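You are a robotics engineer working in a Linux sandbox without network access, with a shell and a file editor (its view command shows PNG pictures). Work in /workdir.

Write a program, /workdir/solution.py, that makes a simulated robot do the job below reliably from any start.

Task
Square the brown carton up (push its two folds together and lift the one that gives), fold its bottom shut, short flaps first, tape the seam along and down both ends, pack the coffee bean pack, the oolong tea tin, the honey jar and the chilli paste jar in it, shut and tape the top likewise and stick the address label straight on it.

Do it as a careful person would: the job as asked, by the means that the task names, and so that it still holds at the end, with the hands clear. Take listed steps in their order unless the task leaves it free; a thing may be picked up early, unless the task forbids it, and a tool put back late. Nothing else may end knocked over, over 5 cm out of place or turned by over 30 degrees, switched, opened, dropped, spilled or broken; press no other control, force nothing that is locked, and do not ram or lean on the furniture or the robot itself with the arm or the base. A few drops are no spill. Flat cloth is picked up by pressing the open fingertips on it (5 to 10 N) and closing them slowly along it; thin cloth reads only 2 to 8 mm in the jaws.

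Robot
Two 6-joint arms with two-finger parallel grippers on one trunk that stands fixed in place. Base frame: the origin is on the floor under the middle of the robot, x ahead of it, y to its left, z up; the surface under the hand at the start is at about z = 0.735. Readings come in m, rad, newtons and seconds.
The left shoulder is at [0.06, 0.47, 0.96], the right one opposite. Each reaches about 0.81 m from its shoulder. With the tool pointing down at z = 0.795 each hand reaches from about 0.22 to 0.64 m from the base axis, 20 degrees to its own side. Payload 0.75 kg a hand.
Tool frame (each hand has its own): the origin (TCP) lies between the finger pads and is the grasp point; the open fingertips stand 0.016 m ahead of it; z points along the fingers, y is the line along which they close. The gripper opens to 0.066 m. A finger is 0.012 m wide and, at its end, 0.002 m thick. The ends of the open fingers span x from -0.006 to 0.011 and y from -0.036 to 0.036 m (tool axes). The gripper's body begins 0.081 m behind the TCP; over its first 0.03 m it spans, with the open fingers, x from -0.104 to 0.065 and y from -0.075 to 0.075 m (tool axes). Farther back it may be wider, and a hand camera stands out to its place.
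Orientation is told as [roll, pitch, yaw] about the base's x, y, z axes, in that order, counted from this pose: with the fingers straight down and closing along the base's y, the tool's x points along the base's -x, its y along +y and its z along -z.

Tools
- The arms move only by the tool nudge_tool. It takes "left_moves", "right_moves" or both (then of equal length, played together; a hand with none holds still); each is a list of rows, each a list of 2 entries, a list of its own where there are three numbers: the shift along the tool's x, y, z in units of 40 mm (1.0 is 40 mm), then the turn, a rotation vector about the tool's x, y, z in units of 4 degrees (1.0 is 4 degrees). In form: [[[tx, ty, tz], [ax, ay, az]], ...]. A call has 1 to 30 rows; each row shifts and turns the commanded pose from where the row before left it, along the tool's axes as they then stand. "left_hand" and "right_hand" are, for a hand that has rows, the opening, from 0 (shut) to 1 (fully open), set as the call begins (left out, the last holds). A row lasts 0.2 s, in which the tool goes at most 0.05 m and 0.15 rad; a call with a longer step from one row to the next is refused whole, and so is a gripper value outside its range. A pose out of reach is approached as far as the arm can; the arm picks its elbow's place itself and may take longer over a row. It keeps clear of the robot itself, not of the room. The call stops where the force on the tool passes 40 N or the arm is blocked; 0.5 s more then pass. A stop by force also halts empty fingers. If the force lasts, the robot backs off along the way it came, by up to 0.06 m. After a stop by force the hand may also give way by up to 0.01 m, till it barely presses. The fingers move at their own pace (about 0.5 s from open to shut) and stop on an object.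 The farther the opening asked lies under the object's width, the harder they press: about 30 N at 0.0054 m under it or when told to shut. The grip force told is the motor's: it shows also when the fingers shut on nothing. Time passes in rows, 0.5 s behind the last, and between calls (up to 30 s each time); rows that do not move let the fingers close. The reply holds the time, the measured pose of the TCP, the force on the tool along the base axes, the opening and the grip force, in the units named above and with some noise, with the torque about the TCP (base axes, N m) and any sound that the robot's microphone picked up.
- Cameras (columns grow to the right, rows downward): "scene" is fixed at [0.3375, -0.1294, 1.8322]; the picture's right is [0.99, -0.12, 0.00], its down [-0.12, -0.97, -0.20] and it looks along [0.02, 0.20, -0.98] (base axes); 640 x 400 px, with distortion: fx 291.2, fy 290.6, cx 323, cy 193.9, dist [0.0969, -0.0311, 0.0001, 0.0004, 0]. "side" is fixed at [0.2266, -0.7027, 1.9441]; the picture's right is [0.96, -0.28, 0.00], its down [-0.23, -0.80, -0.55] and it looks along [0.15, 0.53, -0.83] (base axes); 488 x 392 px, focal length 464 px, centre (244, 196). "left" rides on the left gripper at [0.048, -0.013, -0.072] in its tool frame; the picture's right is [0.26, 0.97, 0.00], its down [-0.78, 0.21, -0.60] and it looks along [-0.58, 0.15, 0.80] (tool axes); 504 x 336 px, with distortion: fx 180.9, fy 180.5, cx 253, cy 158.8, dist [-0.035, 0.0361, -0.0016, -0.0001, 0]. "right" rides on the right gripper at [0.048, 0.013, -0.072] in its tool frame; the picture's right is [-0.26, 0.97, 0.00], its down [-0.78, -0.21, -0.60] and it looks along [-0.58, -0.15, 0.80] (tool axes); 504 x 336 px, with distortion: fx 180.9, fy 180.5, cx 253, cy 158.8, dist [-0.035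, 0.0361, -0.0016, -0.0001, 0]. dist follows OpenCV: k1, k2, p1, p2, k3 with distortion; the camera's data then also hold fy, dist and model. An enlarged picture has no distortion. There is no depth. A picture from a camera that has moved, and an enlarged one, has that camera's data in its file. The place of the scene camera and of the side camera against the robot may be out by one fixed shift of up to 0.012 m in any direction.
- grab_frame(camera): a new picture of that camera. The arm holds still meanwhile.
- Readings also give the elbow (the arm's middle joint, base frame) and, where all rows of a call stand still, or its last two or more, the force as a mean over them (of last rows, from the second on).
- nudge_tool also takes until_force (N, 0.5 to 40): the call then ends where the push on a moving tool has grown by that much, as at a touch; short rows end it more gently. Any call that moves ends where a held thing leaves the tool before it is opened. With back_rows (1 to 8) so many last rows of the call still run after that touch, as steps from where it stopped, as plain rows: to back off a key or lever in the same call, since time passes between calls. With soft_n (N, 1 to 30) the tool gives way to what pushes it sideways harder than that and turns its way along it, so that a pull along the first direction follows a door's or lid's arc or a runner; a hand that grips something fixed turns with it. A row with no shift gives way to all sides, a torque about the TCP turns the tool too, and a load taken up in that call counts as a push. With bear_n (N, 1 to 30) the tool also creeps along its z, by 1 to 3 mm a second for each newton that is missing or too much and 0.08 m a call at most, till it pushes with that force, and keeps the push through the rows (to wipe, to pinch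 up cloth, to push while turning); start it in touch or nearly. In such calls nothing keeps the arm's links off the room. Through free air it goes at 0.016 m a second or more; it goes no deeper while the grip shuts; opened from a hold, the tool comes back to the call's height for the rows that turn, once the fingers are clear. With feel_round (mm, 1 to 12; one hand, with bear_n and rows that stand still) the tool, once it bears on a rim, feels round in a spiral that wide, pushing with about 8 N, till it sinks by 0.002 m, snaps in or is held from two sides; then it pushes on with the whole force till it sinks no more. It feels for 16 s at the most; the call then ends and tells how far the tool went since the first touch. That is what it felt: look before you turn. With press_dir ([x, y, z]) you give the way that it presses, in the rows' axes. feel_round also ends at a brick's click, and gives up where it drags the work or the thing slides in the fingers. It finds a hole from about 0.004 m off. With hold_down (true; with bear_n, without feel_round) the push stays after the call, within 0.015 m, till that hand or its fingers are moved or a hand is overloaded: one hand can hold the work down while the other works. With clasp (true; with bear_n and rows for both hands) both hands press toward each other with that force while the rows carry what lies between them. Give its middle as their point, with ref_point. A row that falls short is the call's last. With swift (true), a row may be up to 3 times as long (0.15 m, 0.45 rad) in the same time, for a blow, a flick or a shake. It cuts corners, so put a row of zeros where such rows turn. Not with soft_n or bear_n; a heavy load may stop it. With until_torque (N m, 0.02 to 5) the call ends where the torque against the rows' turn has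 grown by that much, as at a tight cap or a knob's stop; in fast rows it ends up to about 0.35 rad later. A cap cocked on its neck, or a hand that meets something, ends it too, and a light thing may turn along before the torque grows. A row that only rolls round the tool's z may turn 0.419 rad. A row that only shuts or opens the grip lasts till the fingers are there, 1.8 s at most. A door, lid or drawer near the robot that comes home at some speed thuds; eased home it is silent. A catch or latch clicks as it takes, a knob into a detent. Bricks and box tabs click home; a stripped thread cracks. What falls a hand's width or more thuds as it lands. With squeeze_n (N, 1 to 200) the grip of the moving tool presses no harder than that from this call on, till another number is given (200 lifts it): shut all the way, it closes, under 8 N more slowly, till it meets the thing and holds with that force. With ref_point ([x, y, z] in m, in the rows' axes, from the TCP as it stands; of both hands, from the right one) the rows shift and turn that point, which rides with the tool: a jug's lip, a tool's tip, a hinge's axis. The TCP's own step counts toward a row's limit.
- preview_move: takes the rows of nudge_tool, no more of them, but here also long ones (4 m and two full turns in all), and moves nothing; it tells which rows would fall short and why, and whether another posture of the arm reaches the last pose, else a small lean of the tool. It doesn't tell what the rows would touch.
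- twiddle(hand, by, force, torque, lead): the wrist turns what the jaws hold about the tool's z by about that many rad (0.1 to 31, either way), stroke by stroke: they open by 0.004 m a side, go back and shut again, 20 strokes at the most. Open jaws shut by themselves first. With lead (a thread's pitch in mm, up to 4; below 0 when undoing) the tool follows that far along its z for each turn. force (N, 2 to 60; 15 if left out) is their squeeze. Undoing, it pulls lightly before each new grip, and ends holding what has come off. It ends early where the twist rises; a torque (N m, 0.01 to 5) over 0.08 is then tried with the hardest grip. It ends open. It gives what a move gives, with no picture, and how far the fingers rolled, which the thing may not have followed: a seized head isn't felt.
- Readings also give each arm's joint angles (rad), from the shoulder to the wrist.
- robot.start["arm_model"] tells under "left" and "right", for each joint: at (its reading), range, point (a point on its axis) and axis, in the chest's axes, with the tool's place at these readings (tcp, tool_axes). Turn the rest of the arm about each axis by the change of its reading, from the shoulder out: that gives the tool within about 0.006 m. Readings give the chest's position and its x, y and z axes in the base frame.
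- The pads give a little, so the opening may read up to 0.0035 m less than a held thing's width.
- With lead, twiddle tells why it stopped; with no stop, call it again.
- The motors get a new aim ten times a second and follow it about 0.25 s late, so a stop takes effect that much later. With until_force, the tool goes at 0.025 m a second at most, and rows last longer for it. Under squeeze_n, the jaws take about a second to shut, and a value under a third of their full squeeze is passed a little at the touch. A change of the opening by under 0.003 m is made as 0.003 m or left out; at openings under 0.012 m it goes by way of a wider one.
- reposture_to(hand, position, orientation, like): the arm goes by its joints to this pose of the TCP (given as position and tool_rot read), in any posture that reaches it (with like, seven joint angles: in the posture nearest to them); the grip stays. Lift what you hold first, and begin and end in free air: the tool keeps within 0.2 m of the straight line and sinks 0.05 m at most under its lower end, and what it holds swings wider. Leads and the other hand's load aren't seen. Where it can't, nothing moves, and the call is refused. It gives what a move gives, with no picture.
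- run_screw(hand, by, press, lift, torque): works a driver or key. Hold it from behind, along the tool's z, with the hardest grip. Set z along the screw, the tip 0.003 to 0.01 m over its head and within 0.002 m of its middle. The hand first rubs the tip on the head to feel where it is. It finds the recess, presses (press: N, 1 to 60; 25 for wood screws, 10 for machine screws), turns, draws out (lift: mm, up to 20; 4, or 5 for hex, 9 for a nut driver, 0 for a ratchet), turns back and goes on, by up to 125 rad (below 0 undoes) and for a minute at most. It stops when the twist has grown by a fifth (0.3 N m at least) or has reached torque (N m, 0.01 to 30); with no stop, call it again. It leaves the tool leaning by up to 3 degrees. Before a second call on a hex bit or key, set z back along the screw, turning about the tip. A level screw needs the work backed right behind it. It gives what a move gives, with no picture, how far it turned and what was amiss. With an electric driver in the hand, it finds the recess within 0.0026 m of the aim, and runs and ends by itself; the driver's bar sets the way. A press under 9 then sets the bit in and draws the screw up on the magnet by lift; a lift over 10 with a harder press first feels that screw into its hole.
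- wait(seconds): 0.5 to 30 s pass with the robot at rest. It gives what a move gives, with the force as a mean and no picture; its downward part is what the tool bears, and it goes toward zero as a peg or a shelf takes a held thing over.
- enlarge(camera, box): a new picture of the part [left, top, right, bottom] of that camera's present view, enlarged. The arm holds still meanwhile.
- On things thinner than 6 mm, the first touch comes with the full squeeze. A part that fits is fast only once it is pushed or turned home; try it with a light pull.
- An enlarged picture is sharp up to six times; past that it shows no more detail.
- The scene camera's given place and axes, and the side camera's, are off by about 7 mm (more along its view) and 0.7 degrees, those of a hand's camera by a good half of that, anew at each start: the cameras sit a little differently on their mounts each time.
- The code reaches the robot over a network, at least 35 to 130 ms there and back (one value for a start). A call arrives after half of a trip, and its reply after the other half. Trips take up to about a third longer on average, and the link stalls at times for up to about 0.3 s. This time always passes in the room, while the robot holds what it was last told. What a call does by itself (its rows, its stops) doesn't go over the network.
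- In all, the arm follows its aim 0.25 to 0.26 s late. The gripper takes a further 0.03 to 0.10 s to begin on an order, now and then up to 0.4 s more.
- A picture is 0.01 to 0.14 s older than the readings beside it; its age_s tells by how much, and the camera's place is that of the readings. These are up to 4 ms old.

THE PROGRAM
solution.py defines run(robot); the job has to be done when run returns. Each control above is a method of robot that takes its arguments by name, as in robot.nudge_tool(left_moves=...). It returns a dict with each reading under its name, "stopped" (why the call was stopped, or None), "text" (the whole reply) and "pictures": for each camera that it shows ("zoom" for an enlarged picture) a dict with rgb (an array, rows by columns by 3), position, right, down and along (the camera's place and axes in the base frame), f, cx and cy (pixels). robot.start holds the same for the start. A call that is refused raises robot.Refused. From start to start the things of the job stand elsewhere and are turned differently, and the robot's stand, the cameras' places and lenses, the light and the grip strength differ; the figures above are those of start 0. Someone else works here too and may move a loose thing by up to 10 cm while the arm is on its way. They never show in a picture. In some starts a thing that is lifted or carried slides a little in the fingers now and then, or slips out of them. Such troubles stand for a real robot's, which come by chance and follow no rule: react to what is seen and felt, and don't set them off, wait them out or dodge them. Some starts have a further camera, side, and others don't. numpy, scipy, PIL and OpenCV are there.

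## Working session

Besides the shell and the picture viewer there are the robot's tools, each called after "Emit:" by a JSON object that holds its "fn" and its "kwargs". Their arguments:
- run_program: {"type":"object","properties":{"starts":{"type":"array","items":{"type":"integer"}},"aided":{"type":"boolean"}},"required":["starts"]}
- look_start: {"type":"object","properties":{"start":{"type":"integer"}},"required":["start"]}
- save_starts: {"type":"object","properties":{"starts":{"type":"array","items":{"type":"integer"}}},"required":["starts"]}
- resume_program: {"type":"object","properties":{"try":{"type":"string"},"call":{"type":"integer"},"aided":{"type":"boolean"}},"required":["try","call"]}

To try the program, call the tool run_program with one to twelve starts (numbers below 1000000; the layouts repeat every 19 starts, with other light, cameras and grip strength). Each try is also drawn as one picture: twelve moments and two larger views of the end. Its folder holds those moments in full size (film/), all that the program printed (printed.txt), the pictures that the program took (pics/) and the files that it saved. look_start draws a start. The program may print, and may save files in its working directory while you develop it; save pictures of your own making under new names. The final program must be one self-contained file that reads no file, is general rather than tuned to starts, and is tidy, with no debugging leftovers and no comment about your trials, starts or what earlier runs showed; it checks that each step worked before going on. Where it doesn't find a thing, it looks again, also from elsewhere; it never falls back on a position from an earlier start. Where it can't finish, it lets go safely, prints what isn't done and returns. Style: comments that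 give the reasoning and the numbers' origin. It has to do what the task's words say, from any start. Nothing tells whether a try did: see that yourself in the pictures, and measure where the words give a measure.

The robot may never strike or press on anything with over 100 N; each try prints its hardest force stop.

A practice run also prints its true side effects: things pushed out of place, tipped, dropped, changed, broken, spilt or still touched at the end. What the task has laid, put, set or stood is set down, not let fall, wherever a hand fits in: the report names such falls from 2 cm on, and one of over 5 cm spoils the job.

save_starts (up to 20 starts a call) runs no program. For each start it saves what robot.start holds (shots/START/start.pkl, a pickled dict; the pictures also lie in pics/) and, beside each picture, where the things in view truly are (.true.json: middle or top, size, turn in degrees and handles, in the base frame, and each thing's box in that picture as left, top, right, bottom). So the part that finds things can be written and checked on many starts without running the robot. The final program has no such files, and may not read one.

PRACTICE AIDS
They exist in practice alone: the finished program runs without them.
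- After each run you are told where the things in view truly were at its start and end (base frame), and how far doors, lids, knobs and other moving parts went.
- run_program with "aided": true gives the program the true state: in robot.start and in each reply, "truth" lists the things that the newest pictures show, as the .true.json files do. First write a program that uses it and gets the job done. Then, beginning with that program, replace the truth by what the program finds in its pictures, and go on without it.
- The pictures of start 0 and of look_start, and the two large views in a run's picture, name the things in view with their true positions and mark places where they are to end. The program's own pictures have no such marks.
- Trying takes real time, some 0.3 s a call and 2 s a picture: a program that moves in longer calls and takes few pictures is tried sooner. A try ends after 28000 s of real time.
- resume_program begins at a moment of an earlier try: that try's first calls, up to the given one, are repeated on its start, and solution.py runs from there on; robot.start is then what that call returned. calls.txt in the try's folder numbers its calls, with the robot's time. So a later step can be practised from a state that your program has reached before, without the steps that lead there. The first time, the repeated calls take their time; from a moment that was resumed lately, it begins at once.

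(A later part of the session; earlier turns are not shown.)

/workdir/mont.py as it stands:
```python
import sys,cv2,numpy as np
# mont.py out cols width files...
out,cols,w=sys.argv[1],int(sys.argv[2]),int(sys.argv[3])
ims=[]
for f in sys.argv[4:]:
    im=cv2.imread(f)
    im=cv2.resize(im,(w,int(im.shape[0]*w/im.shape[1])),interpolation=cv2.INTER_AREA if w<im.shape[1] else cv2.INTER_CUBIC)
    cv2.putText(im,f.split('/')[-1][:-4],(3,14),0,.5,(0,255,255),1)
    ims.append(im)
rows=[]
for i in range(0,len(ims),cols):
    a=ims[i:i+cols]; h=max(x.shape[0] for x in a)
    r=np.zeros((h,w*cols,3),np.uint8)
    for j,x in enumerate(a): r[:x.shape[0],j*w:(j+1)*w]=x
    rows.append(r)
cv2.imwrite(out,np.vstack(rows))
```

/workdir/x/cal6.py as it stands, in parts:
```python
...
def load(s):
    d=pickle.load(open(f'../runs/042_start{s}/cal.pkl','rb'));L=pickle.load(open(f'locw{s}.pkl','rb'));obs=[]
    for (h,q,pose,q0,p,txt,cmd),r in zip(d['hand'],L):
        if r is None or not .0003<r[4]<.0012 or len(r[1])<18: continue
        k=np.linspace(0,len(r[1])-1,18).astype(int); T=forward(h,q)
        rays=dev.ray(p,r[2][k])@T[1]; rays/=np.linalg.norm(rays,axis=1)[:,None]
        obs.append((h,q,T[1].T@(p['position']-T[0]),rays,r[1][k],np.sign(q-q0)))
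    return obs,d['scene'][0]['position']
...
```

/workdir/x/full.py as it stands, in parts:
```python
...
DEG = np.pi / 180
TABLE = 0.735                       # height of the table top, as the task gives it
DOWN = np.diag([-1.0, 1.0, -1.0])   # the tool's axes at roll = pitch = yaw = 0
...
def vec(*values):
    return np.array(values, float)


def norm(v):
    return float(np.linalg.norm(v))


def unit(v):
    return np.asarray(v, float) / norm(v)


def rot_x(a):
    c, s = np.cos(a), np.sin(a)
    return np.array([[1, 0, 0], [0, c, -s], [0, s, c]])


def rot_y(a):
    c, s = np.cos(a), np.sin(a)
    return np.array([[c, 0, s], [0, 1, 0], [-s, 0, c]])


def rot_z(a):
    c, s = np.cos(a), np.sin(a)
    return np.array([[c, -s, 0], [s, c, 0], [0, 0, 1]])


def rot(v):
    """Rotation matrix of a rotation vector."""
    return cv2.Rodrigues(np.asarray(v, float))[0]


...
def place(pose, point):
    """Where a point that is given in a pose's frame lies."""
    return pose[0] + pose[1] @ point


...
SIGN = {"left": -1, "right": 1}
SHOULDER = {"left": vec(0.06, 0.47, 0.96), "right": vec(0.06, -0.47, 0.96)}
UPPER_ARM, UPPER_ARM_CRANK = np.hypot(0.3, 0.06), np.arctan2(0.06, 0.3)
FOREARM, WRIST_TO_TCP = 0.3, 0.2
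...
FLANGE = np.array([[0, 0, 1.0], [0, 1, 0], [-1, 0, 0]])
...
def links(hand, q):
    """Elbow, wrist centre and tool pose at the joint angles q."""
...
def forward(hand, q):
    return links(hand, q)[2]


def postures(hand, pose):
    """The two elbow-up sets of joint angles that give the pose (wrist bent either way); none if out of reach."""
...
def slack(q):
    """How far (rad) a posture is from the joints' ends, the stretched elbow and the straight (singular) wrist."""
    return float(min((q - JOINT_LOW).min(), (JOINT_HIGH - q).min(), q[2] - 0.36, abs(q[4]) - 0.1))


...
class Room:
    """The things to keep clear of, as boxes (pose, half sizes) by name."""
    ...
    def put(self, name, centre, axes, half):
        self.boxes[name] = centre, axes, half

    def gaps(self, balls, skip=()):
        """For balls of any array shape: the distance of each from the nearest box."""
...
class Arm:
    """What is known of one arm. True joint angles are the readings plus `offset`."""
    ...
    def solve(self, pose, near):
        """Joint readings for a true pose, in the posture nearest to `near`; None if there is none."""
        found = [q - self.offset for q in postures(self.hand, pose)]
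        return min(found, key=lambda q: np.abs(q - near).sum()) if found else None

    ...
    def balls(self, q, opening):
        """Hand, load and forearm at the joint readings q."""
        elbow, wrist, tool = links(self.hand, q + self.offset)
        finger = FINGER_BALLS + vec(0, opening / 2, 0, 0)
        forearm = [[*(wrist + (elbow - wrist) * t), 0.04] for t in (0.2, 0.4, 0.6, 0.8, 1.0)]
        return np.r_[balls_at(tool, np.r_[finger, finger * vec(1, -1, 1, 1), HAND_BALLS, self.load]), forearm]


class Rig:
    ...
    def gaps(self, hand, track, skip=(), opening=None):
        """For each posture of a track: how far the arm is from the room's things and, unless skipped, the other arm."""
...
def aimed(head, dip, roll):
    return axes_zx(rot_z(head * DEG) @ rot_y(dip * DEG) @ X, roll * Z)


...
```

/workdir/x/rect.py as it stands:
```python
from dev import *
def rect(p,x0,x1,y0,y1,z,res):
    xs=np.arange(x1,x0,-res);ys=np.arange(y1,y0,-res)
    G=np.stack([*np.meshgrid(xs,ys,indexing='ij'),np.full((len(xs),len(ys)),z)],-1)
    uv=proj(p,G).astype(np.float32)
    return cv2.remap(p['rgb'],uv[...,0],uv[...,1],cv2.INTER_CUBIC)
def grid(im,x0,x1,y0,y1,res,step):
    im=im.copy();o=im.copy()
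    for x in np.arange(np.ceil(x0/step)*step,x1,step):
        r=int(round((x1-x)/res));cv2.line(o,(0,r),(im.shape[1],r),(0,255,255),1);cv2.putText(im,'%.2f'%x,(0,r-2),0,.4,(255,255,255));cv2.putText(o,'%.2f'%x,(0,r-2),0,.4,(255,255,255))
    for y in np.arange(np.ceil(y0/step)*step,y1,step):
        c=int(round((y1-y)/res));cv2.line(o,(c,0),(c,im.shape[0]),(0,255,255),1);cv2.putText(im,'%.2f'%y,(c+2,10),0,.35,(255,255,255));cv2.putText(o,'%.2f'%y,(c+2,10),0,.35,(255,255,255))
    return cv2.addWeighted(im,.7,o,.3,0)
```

```bash
cd /workdir; cat x/cal2w.py | head -70; python3 - <<'E'
import pickle,json,glob,numpy as np
np.set_printoptions(precision=2,suppress=True,linewidth=200)
for s in range(38):
    d=pickle.load(open(f'shots/{s}/start.pkl','rb')); p=d['pictures']['scene']
    zs=set()
    for f in glob.glob(f'shots/{s}/pics/*.true.json'):
        for t in json.load(open(f))['things']:
            if 'foot_top_z' in t and t['name'] in('red tape gun','label feeder','flat produce tray'): zs.add(t['foot_top_z'][0])
    print(s,p['rgb'].shape[:2],round(p['f']),np.array(p['position']),np.array(p['along']),'side' in d['pictures'],zs,np.array(d['left_position']),np.array(d['right_position']),d['pictures']['left']['rgb'].shape[:2],round(d['pictures']['left']['f']))
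print(p.keys(), d.keys())
E
```

```text
from rect import *
import sys,warnings;warnings.simplefilter('ignore')
from scipy.optimize import least_squares
from cal1 import *
def woodmask(o,ook):
    f=cv2.GaussianBlur(o.astype(np.float32),(0,0),3)+1
    a=np.log(f[...,0]/f[...,1]);b=np.log(f[...,1]/f[...,2]);l=np.log(f[...,0])
    c=(slice(280,650),slice(250,1250))
    return a,b,l
for s in (7,16):
    d=pickle.load(open(f'../runs/042_start{s}/cal.pkl','rb'))
    o=np.zeros(G.shape,np.uint8);ook=np.zeros(G.shape[:2],bool)
    for p in d['scene']:
        im,ok,_=warp(p);o[ok]=im[ok];ook|=ok
    T={t['name']:t for t in d['truth']}
    def cut(c,sx,sy,yaw):
        L=(G-A(*c))@Rz(yaw*D); ook[(abs(L[...,0])<sx/2)&(abs(L[...,1])<sy/2)]=False
    fx,fy=T['address label']['centre'][0]+.026,T['address label']['centre'][1]
    c=T['brown carton'];cut(A(*c['centre'])+Rz(c['yaw']*D)@A(.075,0,0),.41,.29,c['yaw'])
    cut(np.mean([T[k]['centre'] for k in T if 'jar' in k or 'tin' in k or 'pack' in k],0),.25,.25,T['honey jar']['yaw'])
    cut(A(fx+.01,fy,0),.2,.2,0);cut(A(fx+.05,fy+.16,0),.26,.16,0);cut(A(fx-.09,fy+.14,0),.15,.06,0)
    ook&=(G[...,0]>fx-.17)&(G[...,1]>fy-.15)&(G[...,1]<fy+1.0)&~((G[...,0]>fx+.21)&(G[...,1]>fy+.24))
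    v=o.copy();v[~ook]//=3;cv2.imwrite(f'../v/o{s}.png',v[:,:,::-1]);ob=band(o);out=[]
    sift=cv2.SIFT_create(contrastThreshold=.02)
    g8=lambda b:np.clip(b*900+128,0,255).astype(np.uint8)
    k0,d0=sift.detectAndCompute(g8(ob),ook.astype(np.uint8))
    P0=np.array([A(BOX[1]-k.pt[1]*RES,BOX[3]-k.pt[0]*RES,TZ) for k in k0])
    for h,q,(pp,R),q0,p,txt,cmd in d['hand']:
        im,ok,dd=warp(p);ok&=(np.linalg.norm(dd,axis=-1)<.55)&(im[...,0]>60)
        k1,d1=sift.detectAndCompute(g8(band(im)),cv2.erode(ok.astype(np.uint8),np.ones((15,15),np.uint8)))
        P1=np.array([A(BOX[1]-k.pt[1]*RES,BOX[3]-k.pt[0]*RES,TZ) for k in k1])
        M=np.sqrt(np.maximum(0,(d1**2).sum(1)[:,None]+(d0**2).sum(1)-2*d1@d0.T));M[np.linalg.norm(P1[:,None]-P0,axis=-1)>.1]=1e4
        j=M.argmin(1);S=np.sort(M,1);g=S[:,0]<.8*S[:,1]
        r=None
        if g.sum()>=8:
            Hm,inl=cv2.findHomography(P1[g,:2]*1e3,P0[j[g],:2]*1e3,cv2.RANSAC,2.)
            inl=inl.ravel()>0;P=P0[j[g]][inl];U=proj(p,P1[g][inl])
            if inl.sum()>=10:
                f=lambda x:np.r_[(onz(moved(p,x),U,TZ)-P)[:,:2].ravel(),x[:3]*.01,x[3:]*.002]
                x=least_squares(f,np.zeros(6),loss='cauchy',f_scale=.001).x
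                e=np.linalg.norm(f(x)[:-6].reshape(-1,2),axis=1);r=(x,P,U,g.sum(),np.median(e))
        out.append(r)
        print(None if r is None else (len(r[1]),round(float(r[4])*1000,1)),end=' ')
    print()
    pickle.dump(out,open(f'locw{s}.pkl','wb'))
0 (400, 640) 291 [ 0.34 -0.13  1.83] [ 0.02  0.2  -0.98] True {0.735} [0.42 0.4  1.  ] [ 0.29 -0.02  1.04] (336, 504) 181
1 (400, 640) 465 [0.39 0.41 2.13] [-0.01 -0.26 -0.96] True {0.735} [0.38 0.28 1.03] [ 0.29 -0.    1.04] (336, 504) 181
2 (400, 640) 515 [ 0.11 -0.06  1.77] [ 0.37  0.13 -0.92] True {0.735} [0.33 0.3  1.08] [ 0.35 -0.05  0.97] (336, 504) 181
3 (400, 640) 505 [0.11 0.01 1.77] [ 0.26 -0.05 -0.97] True {0.735} [0.38 0.26 1.05] [ 0.35 -0.06  1.  ] (336, 504) 181
4 (400, 640) 521 [ 0.16 -0.02  1.79] [ 0.2   0.   -0.98] True {0.735} [0.42 0.35 1.06] [ 0.35 -0.07  0.97] (336, 504) 181
5 (400, 640) 492 [0.23 0.06 1.82] [ 0.18 -0.02 -0.98] True {0.735} [0.4  0.39 1.02] [ 0.35 -0.02  1.  ] (336, 504) 181
6 (400, 640) 540 [0.21 0.09 1.89] [ 0.19  0.13 -0.97] True {0.735} [0.32 0.49 1.05] [ 0.4  -0.47  1.04] (336, 504) 181
7 (400, 640) 438 [ 0.02 -0.03  1.81] [ 0.38  0.06 -0.92] True {0.735} [0.26 0.37 1.1 ] [ 0.4  -0.47  1.04] (336, 504) 181
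8 (400, 640) 541 [-0.06  0.11  2.14] [ 0.33 -0.03 -0.94] True {0.735} [0.32 0.4  1.02] [0.29 0.02 0.97] (336, 504) 181
9 (400, 640) 387 [0.29 0.19 1.8 ] [ 0.15 -0.09 -0.98] True {0.735} [0.4  0.25 1.  ] [ 0.28 -0.06  1.07] (336, 504) 181
10 (400, 640) 496 [0.17 0.24 1.85] [ 0.22 -0.04 -0.98] True {0.735} [0.27 0.39 1.12] [0.29 0.01 0.99] (336, 504) 181
11 (400, 640) 399 [0.25 0.28 1.81] [ 0.21 -0.19 -0.96] True set() [0.34 0.25 1.09] [ 0.35 -0.06  1.02] (336, 504) 181
12 (400, 640) 541 [0.01 0.42 2.12] [ 0.28 -0.14 -0.95] True {0.735} [0.37 0.4  1.09] [0.35 0.01 0.97] (336, 504) 181
13 (400, 640) 486 [0.21 0.15 1.81] [ 0.19  0.09 -0.98] True {0.735} [0.38 0.47 1.07] [0.35 0.01 0.97] (336, 504) 181
14 (400, 640) 414 [0.2  0.32 1.81] [ 0.25 -0.2  -0.95] True set() [0.35 0.29 1.06] [ 0.35 -0.01  0.97] (336, 504) 181
15 (400, 640) 381 [0.19 0.25 1.74] [ 0.24 -0.13 -0.96] True {0.735} [0.33 0.48 1.02] [0.29 0.01 1.04] (336, 504) 181
16 (400, 640) 477 [0.24 0.15 1.78] [ 0.17 -0.05 -0.98] True {0.735} [0.35 0.28 1.02] [ 0.29 -0.    1.03] (336, 504) 181
17 (400, 640) 377 [0.47 0.08 1.85] [-0.06  0.01 -1.  ] True set() [0.39 0.41 1.12] [ 0.35 -0.01  0.99] (336, 504) 181
18 (400, 640) 480 [0.25 0.06 1.8 ] [ 0.17  0.11 -0.98] True {0.735} [0.38 0.46 1.08] [0.29 0.01 0.97] (336, 504) 181
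19 (400, 640) 441 [0.26 0.04 1.84] [ 0.19  0.01 -0.98] True {0.735} [0.36 0.41 1.03] [ 0.35 -0.02  0.99] (336, 504) 181
20 (400, 640) 438 [0.48 0.06 1.84] [-0.13 -0.02 -0.99] True {0.735} [0.32 0.27 1.08] [ 0.29 -0.01  1.04] (336, 504) 181
21 (400, 640) 408 [0.19 0.07 1.79] [ 0.17 -0.04 -0.99] True {0.735} [0.4  0.38 1.02] [ 0.35 -0.01  0.97] (336, 504) 181
22 (400, 640) 457 [ 0.27 -0.02  1.81] [ 0.08 -0.02 -1.  ] True {0.735} [0.34 0.25 1.08] [ 0.34 -0.09  0.97] (336, 504) 181
23 (400, 640) 541 [ 0.14 -0.06  1.79] [ 0.22  0.04 -0.97] True {0.735} [0.34 0.25 1.09] [ 0.35 -0.05  1.  ] (336, 504) 181
24 (400, 640) 541 [ 0.07 -0.04  2.14] [ 0.27  0.04 -0.96] True {0.735} [0.3  0.33 1.07] [0.35 0.   0.97] (336, 504) 181
25 (400, 640) 445 [ 0.18 -0.04  1.88] [ 0.28  0.11 -0.95] True {0.735} [0.34 0.38 1.09] [ 0.4  -0.47  1.04] (336, 504) 181
26 (400, 640) 476 [0.13 0.08 1.8 ] [ 0.26  0.04 -0.96] True {0.735} [0.38 0.42 1.06] [0.35 0.   0.97] (336, 504) 181
27 (400, 640) 333 [0.46 0.2  1.86] [-0.13 -0.06 -0.99] True {0.735} [0.33 0.41 1.07] [0.29 0.02 0.97] (336, 504) 181
28 (400, 640) 333 [ 0.55 -0.1   1.83] [-0.11  0.15 -0.98] True {0.735} [0.45 0.36 1.03] [ 0.35 -0.07  0.97] (336, 504) 181
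29 (400, 640) 541 [0.03 0.44 2.14] [ 0.26 -0.17 -0.95] True {0.735} [0.35 0.4  1.08] [0.29 0.01 0.99] (336, 504) 181
30 (400, 640) 478 [0.6  0.12 1.87] [-0.13 -0.02 -0.99] True {0.735} [0.37 0.25 1.04] [ 0.34 -0.1   1.02] (336, 504) 181
31 (400, 640) 510 [0.18 0.58 2.13] [ 0.19 -0.2  -0.96] True {0.735} [0.36 0.43 1.06] [0.29 0.03 0.97] (336, 504) 181
32 (400, 640) 438 [0.13 0.05 1.78] [ 0.23  0.18 -0.96] True {0.735} [0.38 0.43 1.09] [0.29 0.01 0.97] (336, 504) 181
33 (400, 640) 503 [0.12 0.33 1.93] [ 0.29 -0.2  -0.94] True set() [0.23 0.79 0.99] [ 0.29 -0.04  1.04] (336, 504) 181
34 (400, 640) 419 [0.22 0.14 1.76] [ 0.23 -0.05 -0.97] True {0.735} [0.37 0.43 1.04] [0.29 0.01 0.97] (336, 504) 181
35 (400, 640) 372 [0.33 0.4  1.73] [ 0.13 -0.24 -0.96] True {0.735} [0.35 0.29 1.07] [0.35 0.01 0.97] (336, 504) 181
36 (400, 640) 441 [0.11 0.05 1.81] [ 0.25 -0.04 -0.97] True {0.735} [0.33 0.25 1.1 ] [ 0.35 -0.01  1.  ] (336, 504) 181
37 (400, 640) 325 [0.32 0.   1.8 ] [ 0.09  0.16 -0.98] True {0.735} [0.29 0.34 1.06] [0.29 0.05 0.97] (336, 504) 181
dict_keys(['position', 'right', 'down', 'along', 'f', 'cx', 'cy', 'fy', 'dist', 'model', 'age_s', 'rgb']) dict_keys(['stopped', 'text', 'time', 'left_position', 'left_tool_rot', 'left_ft_force', 'left_ft_torque', 'left_width', 'left_finger_force', 'left_joint angles', 'left_elbow', 'right_position', 'right_tool_rot', 'right_ft_force', 'right_ft_torque', 'right_width', 'right_finger_force', 'right_joint angles', 'right_elbow', 'chest position', 'chest axes', 'pictures', 'arm_model'])
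```

```bash
cd /workdir; cat x/cal1.py x/rect.py | head -70; grep -n "def ray" -A22 x/dev.py; python3 - <<'E'
import pickle,numpy as np
for s in (0,7,33):
    d=pickle.load(open(f'shots/{s}/start.pkl','rb')); print({k:v for k,v in d['pictures']['left'].items() if k!='rgb'}); 
    print([(j['point'],j['range']) for j in d['arm_model']['left']['joints']][:3] if 'joints' in d['arm_model']['left'] else d['arm_model']['left'].keys())
E
python3 mont.py v/m.png 5 384 $(for i in 0 1 2 3 4 5 6 8 9 10 11 12 13 14 15 17 18 24 28 30 31 33 35 37 20; do echo shots/$i/pics/000_scene.png; done)
```

```text
from rect import *
import sys
from scipy.optimize import least_squares
RES=.001;BOX=(.15,.95,-.75,.75);TZ=.735
def gridpts(box,res,z):
    xs=np.arange(box[1],box[0],-res);ys=np.arange(box[3],box[2],-res)
    return np.stack([*np.meshgrid(xs,ys,indexing='ij'),np.full((len(xs),len(ys)),z)],-1)
G=gridpts(BOX,RES,TZ)
def warp(p,blur=0):
    uv=proj(p,G).astype(np.float32);H,W=p['rgb'].shape[:2]
    d=G-p['position'];al=d@p['along']
    ok=(uv[...,0]>1)&(uv[...,0]<W-2)&(uv[...,1]>1)&(uv[...,1]<H-2)&(al>.5*np.linalg.norm(d,axis=-1))
    im=cv2.remap(p['rgb'],uv[...,0],uv[...,1],cv2.INTER_LINEAR)
    return im,ok,d
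def band(im):
    g=np.log(im[...,:2].mean(-1).astype(np.float32)+10)
    return cv2.GaussianBlur(g,(0,0),1.2)-cv2.GaussianBlur(g,(0,0),6)
def moved(p,x):
    q=dict(p);q['position']=p['position']+x[:3];M=rv(x[3:])
    for k in('right','down','along'):q[k]=M@p[k]
    return q
def locate(p,ob,ook,dbg=None):
    x=np.zeros(6)
    for S,Wd in ((45,24),(8,20)):
        q=moved(p,x);im,ok,d=warp(q);ok&=(np.linalg.norm(d,axis=-1)<.42)&(im[...,0]>70)&(im[...,0]>1.15*im[...,2])
        hb=band(im);ok=cv2.erode((ok&ook).astype(np.uint8),np.ones((2*Wd+1,2*Wd+1),np.uint8))
        P=[];U=[]
        for r in range(S+Wd,G.shape[0]-S-Wd-1,14):
            for c in range(S+Wd,G.shape[1]-S-Wd-1,14):
                if not ok[r,c]: continue
                m=cv2.matchTemplate(ob[r-S-Wd:r+S+Wd+1,c-S-Wd:c+S+Wd+1],hb[r-Wd:r+Wd+1,c-Wd:c+Wd+1],cv2.TM_CCOEFF_NORMED)
                _,v,_,(j,i)=cv2.minMaxLoc(m)
                if v<.55 or min(i,j)<1 or max(i,j)>2*S-1: continue
                di=.5*(m[i-1,j]-m[i+1,j])/(m[i-1,j]-2*v+m[i+1,j]);dj=.5*(m[i,j-1]-m[i,j+1])/(m[i,j-1]-2*v+m[i,j+1])
                P.append(G[r,c]-RES*A(i+di-S,j+dj-S,0));U.append(proj(q,G[r,c]))
        if len(P)<12: return None
        P=np.array(P);U=np.array(U)
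        for sc in (.008,.003,.001) if S>10 else (.002,.0007):
            f=lambda x:np.r_[(onz(moved(p,x),U,TZ)-P)[:,:2].ravel(),x[:3]*.02,x[3:]*.004]
            x=least_squares(f,x,loss='cauchy',f_scale=sc).x
    e=np.linalg.norm(f(x)[:-6].reshape(-1,2),axis=1)
    return x,P[e<.002],U[e<.002],len(e),np.median(e)
if __name__=='__main__':
  for s in (7,0,16):
    d=pickle.load(open(f'../runs/006_start{s}/cal.pkl','rb'))
    o=np.zeros(G.shape,np.uint8);ook=np.zeros(G.shape[:2],bool)
    for p in d['scene']:
        im,ok,_=warp(p);o[ok]=im[ok];ook|=ok
    cv2.imwrite(f'../v/o{s}.png',o[:,:,::-1]);ob=band(o);out=[]
    for h,q,(pp,R),q0,p,txt,cmd in d['hand']:
        r=locate(p,ob,ook)
        out.append(r)
        if s==7: print(h,np.round(q,2),None if r is None else (np.round(r[0][:3]*1000,1),np.round(r[0][3:]/D,1),len(r[1]),r[3],round(r[4]*1000,2)))
    pickle.dump(out,open(f'loc{s}.pkl','wb'))
from dev import *
def rect(p,x0,x1,y0,y1,z,res):
    xs=np.arange(x1,x0,-res);ys=np.arange(y1,y0,-res)
    G=np.stack([*np.meshgrid(xs,ys,indexing='ij'),np.full((len(xs),len(ys)),z)],-1)
    uv=proj(p,G).astype(np.float32)
    return cv2.remap(p['rgb'],uv[...,0],uv[...,1],cv2.INTER_CUBIC)
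def grid(im,x0,x1,y0,y1,res,step):
    im=im.copy();o=im.copy()
    for x in np.arange(np.ceil(x0/step)*step,x1,step):
        r=int(round((x1-x)/res));cv2.line(o,(0,r),(im.shape[1],r),(0,255,255),1);cv2.putText(im,'%.2f'%x,(0,r-2),0,.4,(255,255,255));cv2.putText(o,'%.2f'%x,(0,r-2),0,.4,(255,255,255))
    for y in np.arange(np.ceil(y0/step)*step,y1,step):
        c=int(round((y1-y)/res));cv2.line(o,(c,0),(c,im.shape[0]),(0,255,255),1);cv2.putText(im,'%.2f'%y,(c+2,10),0,.35,(255,255,255));cv2.putText(o,'%.2f'%y,(c+2,10),0,.35,(255,255,255))
    return cv2.addWeighted(im,.7,o,.3,0)
27:def ray(p,uv):
28-    K=np.array([[p['f'],0,p['cx']],[0,p.get('fy',p['f']),p['cy']],[0,0,1]])
29-    xy=cv2.undistortPoints(np.array(uv,float).reshape(-1,1,2),K,np.array(p['dist'],float) if p.get('dist') is not None else None).reshape(-1,2)
30-    d=xy[:,:1]*p['right']+xy[:,1:]*p['down']+p['along']
31-    return d.reshape(np.shape(uv)[:-1]+(3,))
32-def onz(p,uv,z):
33-    d=ray(p,uv); return p['position']+d*((z-p['position'][2])/d[...,2:3])
34-def loadpic(f):
35-    p={k:(np.array(v) if isinstance(v,list) else v) for k,v in json.load(open(f[:-4]+'.json')).items()}
36-    p['rgb']=cv2.imread(f)[:,:,::-1].copy(); return p
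37-SG={'left':-1,'right':1}
38-SH={'left':A(.06,.47,.96),'right':A(.06,-.47,.96)}
39-L1,L2,L3,OFF=np.hypot(.3,.06),.3,.2,np.arctan2(.06,.3)
40-F=np.array([[0,0,1.],[0,1,0],[-1,0,0]])
41-LO=A(-3.054,-1.815,.035,-3.054,-1.8326,-3.054);HI=A(3.054,1.2217,3.1067,3.054,2.199,3.054)
42-def q6(q): return np.delete(np.array(q,float),2)
43-def q7(q): return [float(v) for v in np.insert(q,2,0.)]
44-def fk(h,q,full=False):
45-    s=SG[h]; B=Rz(s*q[0])
46-    e=SH[h]+B@A(np.sin(q[1]+OFF),0,np.cos(q[1]+OFF))*L1
47-    Rf=B@Ry(q[1]+q[2]-np.pi/2); w=e+Rf[:,0]*L2
48-    R=Rf@Rx(s*q[3])@Ry(q[4])@Rx(s*q[5])@F
49-    return (w+R[:,2]*L3,R,e,w) if full else (w+R[:,2]*L3,R)
{'position': array([0.3729, 0.3883, 1.0708]), 'right': array([-0.2547,  0.967 ,  0.0063]), 'down': array([0.7824, 0.2023, 0.589 ]), 'along': array([ 0.5683,  0.1549, -0.8081]), 'f': 180.9, 'cx': 253.0, 'cy': 158.8, 'fy': 180.5, 'dist': array([-0.035 ,  0.0361, -0.0016, -0.0001,  0.    ]), 'model': 'radial', 'age_s': 0.106}
dict_keys(['at', 'range', 'point', 'axis', 'slides', 'tcp', 'tool_axes'])
{'position': array([0.2119, 0.3555, 1.1711]), 'right': array([-0.2563,  0.9666,  0.0055]), 'down': array([0.7797, 0.2032, 0.5923]), 'along': array([ 0.5714,  0.1561, -0.8057]), 'f': 180.9, 'cx': 253.0, 'cy': 158.8, 'fy': 180.5, 'dist': array([-0.035 ,  0.0361, -0.0016, -0.0001,  0.    ]), 'model': 'radial', 'age_s': 0.103}
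dict_keys(['at', 'range', 'point', 'axis', 'slides', 'tcp', 'tool_axes'])
{'position': array([0.1799, 0.7759, 1.0631]), 'right': array([-0.2584,  0.9661, -0.0063]), 'down': array([0.7783, 0.2121, 0.591 ]), 'along': array([ 0.5722,  0.1477, -0.8067]), 'f': 180.9, 'cx': 253.0, 'cy': 158.8, 'fy': 180.5, 'dist': array([-0.035 ,  0.0361, -0.0016, -0.0001,  0.    ]), 'model': 'radial', 'age_s': 0.04}
dict_keys(['at', 'range', 'point', 'axis', 'slides', 'tcp', 'tool_axes'])
```

View /workdir/v/m.png

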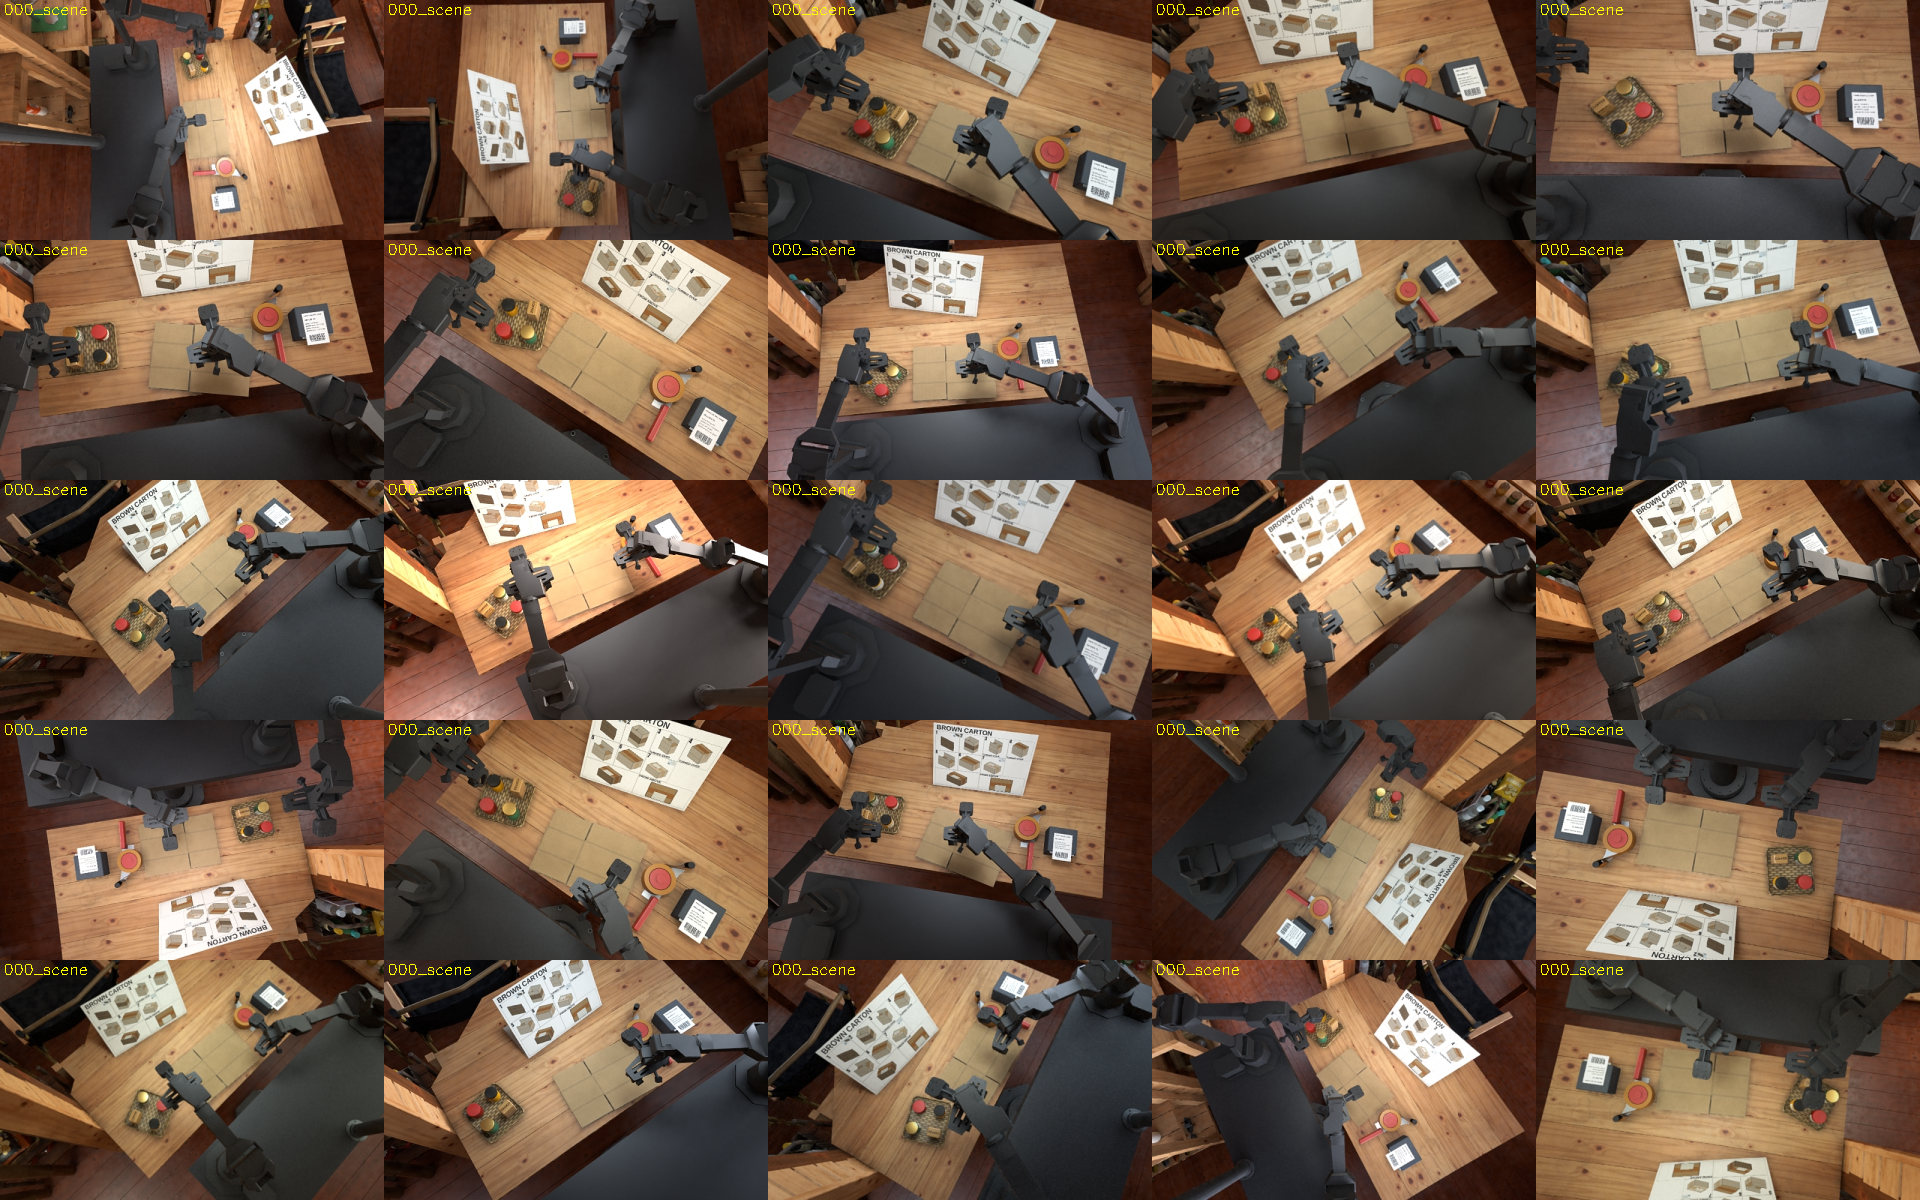

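```bash
cd /workdir/x; time python3 cal6.py; python3 - <<'E'
import pickle,numpy as np
np.set_printoptions(precision=4,suppress=True,linewidth=200)
for s in (0,7,16):
    d=pickle.load(open(f'../shots/{s}/start.pkl','rb')); m=d['arm_model']['left']; print(np.array(m['point'])[:2],np.array(d['arm_model']['right']['point'])[:2], d['chest position'])
E
```

```text
7 plain cost 576.6 scene [-9.3 -5.8  6.3] [-0.1  -0.15  0.86]
    off [-0.3 -0.3  0.2 -1.2 -1.8 -0.5] mount [-2.7  3.7  5. ] base [0. 0. 0.] [ 0. -0.]
    off [-0.8 -0.1 -0.3  3.4 -3.8  1.5] mount [ 2.5 -3.2  5.5] base [ 0. -0. -0.] [0. 0.]
7 shift cost 572.0 scene [-7.7 -4.8  7.3] [-0.06 -0.17  0.46]
    off [ 0.1 -0.2  0.1 -1.2 -1.8 -0.5] mount [-2.7  3.7  5. ] base [5.8 2.2 0.4] [ 0. -0.]
    off [-1.1 -0.3 -0.3  3.4 -3.8  1.5] mount [ 2.7 -3.3  5.7] base [-0.8  0.6 -0.9] [0. 0.]
7 shift+tilt cost 570.0 scene [-7.2 -5.4  7.3] [-0.01 -0.15  0.44]
    off [ 0.2 -0.2  0.1 -1.2 -1.8 -0.4] mount [-2.7  3.6  5. ] base [ 5.5  2.4 -0.5] [ 0.07 -0.15]
    off [-1.2 -0.1 -0.3  3.4 -3.8  1.5] mount [ 2.7 -3.4  5.6] base [-0.8  0.8 -0.7] [0.09 0.  ]
16 plain cost 308.7 scene [-4.6 -6.3  3.5] [-0.56 -0.5   0.33]
    off [-1.5 -0.2  0.3  2.7  1.8  1.7] mount [-1.9 -3.2  2.2] base [0. 0. 0.] [ 0. -0.]
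    off [-0.3 -0.   0.   2.6 -0.6  1.8] mount [ 1.2 -1.  -1.1] base [-0. -0.  0.] [-0. -0.]
16 shift cost 241.6 scene [-2.  -7.1  9.1] [-0.41 -0.4   0.16]
    off [-1.2  0.2 -0.   2.7  1.8  1.9] mount [-1.3 -3.2  2.8] base [1.7 5.  3.1] [ 0. -0.]
    off [-0.3 -0.3  0.1  2.6 -0.6  2. ] mount [ 1.7 -1.1 -0.2] base [-0.4 -0.5 -1.1] [0. 0.]
16 shift+tilt cost 228.5 scene [-1.4 -6.9  7.9] [-0.43 -0.42  0.09]
    off [-1.1  0.6 -0.2  2.7  1.8  1.9] mount [-1.4 -3.3  2.6] base [0.8 4.9 0.1] [-0.09 -0.59]
    off [-0.4 -0.2  0.   2.6 -0.6  2. ] mount [ 1.7 -1.1 -0.3] base [ 0.1 -0.5 -0.4] [0.08 0.04]
[[ 0.06   0.47  -0.048]
 [ 0.06   0.47   0.   ]] [[ 0.06   -0.47   -0.0481]
 [ 0.06   -0.47    0.    ]] [0.0001, 0.0, 0.96]
[[ 0.06   0.47  -0.048]
 [ 0.06   0.47   0.   ]] [[ 0.06   -0.47   -0.0481]
 [ 0.06   -0.47    0.    ]] [-0.0, 0.0, 0.96]
[[ 0.06   0.47  -0.048]
 [ 0.06   0.47   0.   ]] [[ 0.06   -0.47   -0.0481]
 [ 0.06   -0.47    0.    ]] [0.0001, 0.0, 0.96]
real	0m41.175s
user	0m48.046s
sys	0m0.402s
```

```bash
cd /workdir/x; cat > cal7.py <<'E'
from cal6 import *
def fk2(h,q,L):
    s=SIGN[h]; base=rot_z(s*q[0]); a=q[1]+UPPER_ARM_CRANK
    e=SHOULDER[h]+base@vec(np.sin(a),0,np.cos(a))*(UPPER_ARM+L[0]); fore=base@rot_y(q[1]+q[2]-np.pi/2); w=e+fore[:,0]*(FOREARM+L[1])
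    T=fore@rot_x(s*q[3])@rot_y(q[4])@rot_x(s*q[5])@FLANGE
    return w+T[:,2]*.2,T
def grav(h,q):
    def U(q):
        e,w,(p,R)=links(h,q); return .4*(e[2]+.96)/2+.6*(e[2]+w[2])/2+.8*(p-R[:,2]*.12)[2]
    return np.array([(U(q+1e-4*d)-U(q))/1e-4 for d in np.eye(6)])
N=6+3+3+3+6+6+6+2
def resid(x,obs,C):
    out=[];Rs=rot(x[3:6]);c=C+x[:3]
    for h,q,cam,rays,Pt,sg,g in obs:
        a=x[6:6+N] if h=='left' else x[6+N:]
        p,R=fk2(h,q+a[:6]+a[15:21]*sg+a[21:27]*g+a[27:33]*(q-vec(.5,.2,1.5,0,0,0)),a[33:35]); p=p+a[12:15]
        r=(Pt-C)@Rs.T; Pw=c+r*((TABLE-c[2])/r[:,2:3])
        d=(Pw-p-R@(cam+a[6:9]))@(R@rot(a[9:12])); d/=np.linalg.norm(d,axis=1)[:,None]
        out.append(np.cross(d,rays).ravel()*200)
    return np.concatenate(out)
for s in (7,16):
    obs,C=load(s); obs=[o+(grav(o[0],o[1]),) for o in obs]
    for name,b,bl,g,k,L in (('plain',0,0,0,0,0),('backlash',0,1,0,0,0),('shift',1,1,0,0,0),('grav',0,1,1,0,0),('gain',0,1,0,1,0),('len',0,1,0,0,1),('all',1,1,1,1,1)):
        pr=np.r_[[.01]*3,[.012]*3,np.tile(np.r_[[.06]*6,[.004]*3,[.007]*3,[.005*b]*3,[.002*bl]*6,0,[.05*g]*4,0,[.01*k]*6,[.003*L]*2],2)]; i=np.nonzero(pr)[0]
        def X_(u): x=np.zeros(len(pr)); x[i]=u*pr[i]; return x
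        r=least_squares(lambda u:np.r_[resid(X_(u),obs,C),u*.5],np.zeros(len(i)),loss='soft_l1',f_scale=.5,max_nfev=12);x=X_(r.x)
        print(s,name,'cost',round(r.cost,1),'scene',np.round(x[:3]*1e3,1),np.round(x[3:6]/DEG,2))
        if name in('grav','gain','all'):
          for a in (x[6:6+N],x[6+N:]): print('    off',np.round(a[:6]/DEG,1),'base',np.round(a[12:15]*1e3,1),'bl',np.round(a[15:21]/DEG,2),'g',np.round(a[22:26],3),'k',np.round(a[27:33],4),np.round(a[33:]*1e3,1),flush=True)
E
time python3 cal7.py
```

```text
7 plain cost 719.9 scene [-12.5  -7.5   4.7] [-0.04 -0.3   0.85]
7 backlash cost 576.6 scene [-9.3 -5.8  6.3] [-0.1  -0.15  0.86]
7 shift cost 572.1 scene [-9.1 -5.7  7.3] [-0.06 -0.17  0.67]
7 grav cost 571.7 scene [-9.1 -6.   6.4] [-0.08 -0.14  0.85]
    off [-0.3 -0.4  0.1 -1.2 -1.8 -0.5] base [0. 0. 0.] bl [-0.05 -0.02 -0.04 -0.13 -0.06 -0.05] g [-0.003 -0.008  0.001 -0.009] k [0. 0. 0. 0. 0. 0.] [0. 0.]
    off [-0.8 -0.1 -0.4  3.4 -3.8  1.5] base [0. 0. 0.] bl [-0.04  0.03 -0.04 -0.17 -0.08 -0.07] g [ 0.001 -0.002 -0.006  0.003] k [0. 0. 0. 0. 0. 0.] [0. 0.]
7 gain cost 545.8 scene [-7.6 -6.2  3.7] [-0.06 -0.15  0.92]
    off [-0.3 -0.3  0.4 -1.2 -1.7 -0.5] base [0. 0. 0.] bl [-0.06 -0.02 -0.05 -0.12 -0.05 -0.04] g [0. 0. 0. 0.] k [-0.0014 -0.0005 -0.0023 -0.0006 -0.002  -0.0005] [0. 0.]
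    off [-0.7  0.2 -0.5  3.4 -3.8  1.6] base [0. 0. 0.] bl [-0.04  0.03 -0.03 -0.13 -0.08 -0.05] g [0. 0. 0. 0.] k [-0.0036 -0.0058 -0.0031 -0.001  -0.0014 -0.0007] [0. 0.]
7 len cost 570.5 scene [-9.7 -7.6  5.7] [-0.02 -0.17  0.86]
7 all cost 533.2 scene [-7.4 -5.5  6. ] [-0.06 -0.15  0.7 ]
    off [-0.1 -1.1 -0.1 -1.2 -1.7 -0.5] base [2.5 1.7 0.5] bl [-0.06 -0.04 -0.06 -0.11 -0.05 -0.02] g [-0.029 -0.013 -0.055 -0.007] k [-0.0015 -0.0096  0.0011 -0.0006 -0.0033 -0.0009] [ 0.6 -1.2]
    off [-0.9  0.5 -0.6  3.4 -3.8  1.6] base [-0.8 -0.4 -0.4] bl [-0.04  0.02 -0.04 -0.13 -0.09 -0.05] g [ 0.011 -0.002  0.008  0.012] k [-0.0032 -0.0008 -0.0027 -0.001  -0.001  -0.0006] [0.5 0.3]
16 plain cost 337.7 scene [-5.4 -6.6  3.5] [-0.55 -0.53  0.35]
16 backlash cost 308.8 scene [-4.6 -6.3  3.5] [-0.56 -0.5   0.33]
16 shift cost 241.7 scene [-2.5 -8.   9.1] [-0.41 -0.4   0.22]
16 grav cost 261.4 scene [-2.3 -7.4  4.1] [-0.51 -0.35  0.31]
    off [-1.4 -0.8  0.5  2.7  1.8  1.8] base [0. 0. 0.] bl [-0.03 -0.02 -0.02 -0.04 -0.02 -0.02] g [-0.015  0.006  0.018 -0.003] k [0. 0. 0. 0. 0. 0.] [0. 0.]
    off [-0.2 -0.3  0.2  2.6 -0.6  1.9] base [0. 0. 0.] bl [-0.    0.   -0.01 -0.04 -0.03 -0.01] g [-0.004  0.    -0.026 -0.013] k [0. 0. 0. 0. 0. 0.] [0. 0.]
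16 gain cost 247.4 scene [-1.8 -8.   2.3] [-0.47 -0.34  0.37]
    off [-1.5 -0.3  0.5  2.7  1.8  1.8] base [0. 0. 0.] bl [-0.03 -0.01 -0.02 -0.03 -0.02 -0.01] g [0. 0. 0. 0.] k [-0.001   0.0014 -0.0035 -0.0004 -0.0005 -0.0001] [0. 0.]
    off [-0.1 -0.1  0.2  2.6 -0.6  2. ] base [0. 0. 0.] bl [-0.   -0.   -0.01 -0.04 -0.03  0.01] g [0. 0. 0. 0.] k [-0.0026 -0.005  -0.0049 -0.0002 -0.0023 -0.0008] [0. 0.]
16 len cost 243.9 scene [-2.5 -5.9  2.8] [-0.57 -0.32  0.35]
16 all cost 230.9 scene [-2.1 -5.9  8.2] [-0.5  -0.36  0.25]
    off [-1.3 -0.6  0.5  2.7  1.8  1.9] base [ 1.   3.5 -1. ] bl [-0.02 -0.   -0.01 -0.03 -0.03 -0.02] g [-0.022  0.029  0.054  0.012] k [ 0.0007 -0.0073  0.0005 -0.0003  0.0017  0.0001] [ 0.1 -1.2]
    off [-0.2 -0.4  0.4  2.6 -0.6  2. ] base [-0.5 -1.7 -1.1] bl [-0.   -0.01 -0.02 -0.03 -0.03  0.02] g [-0.007  0.019  0.004 -0.004] k [-0.0006 -0.0052 -0.002  -0.0002 -0.0006 -0.0006] [ 0.8 -0.2]
real	1m7.052s
user	1m22.663s
sys	0m0.230s
```

```bash
cd /workdir/x; cat > design.py <<'E'
from full import *
rng=np.random.default_rng(3); h='right'; room=Room()
room.put('all',vec(.6,0,.78),np.eye(3),vec(.6,1,.05)); room.put('card',vec(.78,0,.87),np.eye(3),vec(.17,.8,.17))
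arm=Arm(h,vec(0,0,1.5,0,1.5,0)); cam=vec(.048,.013,-.072); A=np.c_[unit(vec(-.26,.97,0)),unit(vec(-.78,-.21,-.6)),unit(vec(-.58,-.15,.8))]
G=np.array([[x,y,TABLE] for x in np.arange(.36,.7,.03) for y in np.arange(-.5,.5,.03) if not(x<.54 and -.15<y<.3) and not (x>.64 and -.15<y<.4)])
pr=np.r_[[.05]*6,[.003]*3,[.004]*3,[.007]*3]
def view(x,q,Pt):
    p,R=forward(h,q+x[:6]); d=(Pt-p-x[6:9]-R@(cam+x[9:12]))@(R@rot(x[12:15])@A); return d
C=[]
while len(C)<1500:
    q=np.round(rng.uniform([-.1,-.6,.5,-2.6,-1.6,-2.8],[1.3,.9,2.4,2.6,1.9,2.8]),1); T=forward(h,q)
    c=place(T,cam); d=T[1]@A[:,2]
    if slack(q)<.25 or d[2]>-.6 or T[1][2,2]>-.15 or not .94<c[2]<1.04 or T[0][1]>.15: continue
    if room.gaps(arm.balls(q,.066)).min()<.05: continue
    v=view(np.zeros(15),q,G); ok=(v[:,2]>0)&(np.abs(v[:,0]/v[:,2])<1.2)&(v[:,1]/v[:,2]>-.8)&(v[:,1]/v[:,2]<.15)&(np.linalg.norm(v,axis=1)<.42)
    if ok.sum()<45: continue
    f=lambda x:(lambda v:(v[:,:2]/v[:,2:]).ravel())(view(x,q,G[ok]))
    J=np.array([(f(e*1e-5)-f(0*e))/1e-5 for e in np.eye(15)]).T*pr*180/.7*np.sqrt(20/ok.sum())
    # a random pose error of 0.1 deg per joint in each picture
    N=J[:,:6]/pr[:6]*.08*DEG; Cv=np.eye(len(J))+N@N.T; C.append((q,J.T@np.linalg.solve(Cv,J)))
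W=[]
for x in(.35,.5):
  for y in(-.3,-.1,.05):
    for hd,dip in((90,45),(90,10),(0,40),(0,89),(45,60),(110,45)):
      for roll in(1,-1):
        for q in postures(h,(vec(x,y,.82),aimed(hd,dip,roll))):
            if slack(q)>.15:
                f=lambda x:forward(h,q+x[:6])[0]+x[6:9]; W.append(np.array([(f(e*1e-5)-f(0*e))/1e-5 for e in np.eye(15)]).T*pr)
M=sum(w.T@w for w in W)/len(W)
cost=lambda I:np.trace(M@np.linalg.inv(I))
for n in (10,12,16):
    S=[]
    for it in range(3*n):
        if len(S)==n: S.pop(0)
        I=np.eye(15)+sum((C[i][1] for i in S),0); S.append(int(np.argmin([cost(I+c[1]) if i not in S else 9 for i,c in enumerate(C)])))
    print(n,np.sqrt(cost(np.eye(15)+sum(C[i][1] for i in S)))*1000)
    if n==12: Q=[C[i][0] for i in S]
park=arm.solve((vec(.24,-.62,1.13),DOWN),vec(0,0,1.5,0,1.5,0)); d=lambda a,b:np.abs(a-b).max()+.2*np.abs(a-b).sum()
L=lambda o:sum(d(a,b) for a,b in zip([park]+o,o+[park]))
for _ in range(4000):
    i,j=sorted(rng.integers(0,13,2)); R=Q[:i]+Q[i:j][::-1]+Q[j:]
    if L(R)<=L(Q): Q=R
print(L(Q)); print([tuple(float(v) for v in q) for q in Q])
for q in Q: print(q,np.round(forward(h,q)[0],2))
E
time python3 design.py
```

```text
10 0.7729129122771528
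12 0.7049187665211869
16 0.6108445464326149
31.175667814082665
[(-0.1, 0.5, 1.6, 0.5, 1.8, 0.6), (0.5, 0.6, 1.2, 0.1, 1.6, 2.7), (1.0, 0.8, 1.1, 2.2, -1.5, 2.7), (0.8, 0.3, 2.1, 1.8, -1.4, 1.4), (0.4, -0.0, 2.2, 2.3, -0.7, -0.3), (0.6, 0.1, 2.1, 0.8, 0.5, 0.1), (1.2, 0.1, 2.3, -1.2, 1.3, -0.0), (0.0, -0.1, 2.4, -2.0, -0.6, -0.5), (0.8, 0.9, 0.8, -2.3, -0.9, -1.0), (0.9, 0.8, 1.1, -1.9, -0.5, -1.0), (0.7, 0.8, 0.7, -0.1, 1.7, -2.3), (-0.1, 0.3, 1.8, 0.5, 1.5, -1.1)]
[-0.1  0.5  1.6  0.5  1.8  0.6] [ 0.4  -0.41  0.92]
[0.5 0.6 1.2 0.1 1.6 2.7] [ 0.45 -0.23  0.91]
[ 1.   0.8  1.1  2.2 -1.5  2.7] [ 0.47 -0.12  0.91]
[ 0.8  0.3  2.1  1.8 -1.4  1.4] [ 0.43 -0.36  0.95]
[ 0.4 -0.   2.2  2.3 -0.7 -0.3] [ 0.44 -0.41  0.92]
[0.6 0.1 2.1 0.8 0.5 0.1] [ 0.38 -0.17  0.92]
[ 1.2  0.1  2.3 -1.2  1.3 -0. ] [ 0.33 -0.28  0.94]
[ 0.  -0.1  2.4 -2.  -0.6 -0.5] [ 0.41 -0.37  0.92]
[ 0.8  0.9  0.8 -2.3 -0.9 -1. ] [0.45 0.1  0.94]
[ 0.9  0.8  1.1 -1.9 -0.5 -1. ] [0.42 0.13 0.94]
[ 0.7  0.8  0.7 -0.1  1.7 -2.3] [ 0.49 -0.13  0.95]
[-0.1  0.3  1.8  0.5  1.5 -1.1] [ 0.4  -0.41  0.92]
real	0m30.129s
user	0m29.955s
sys	0m0.142s
```

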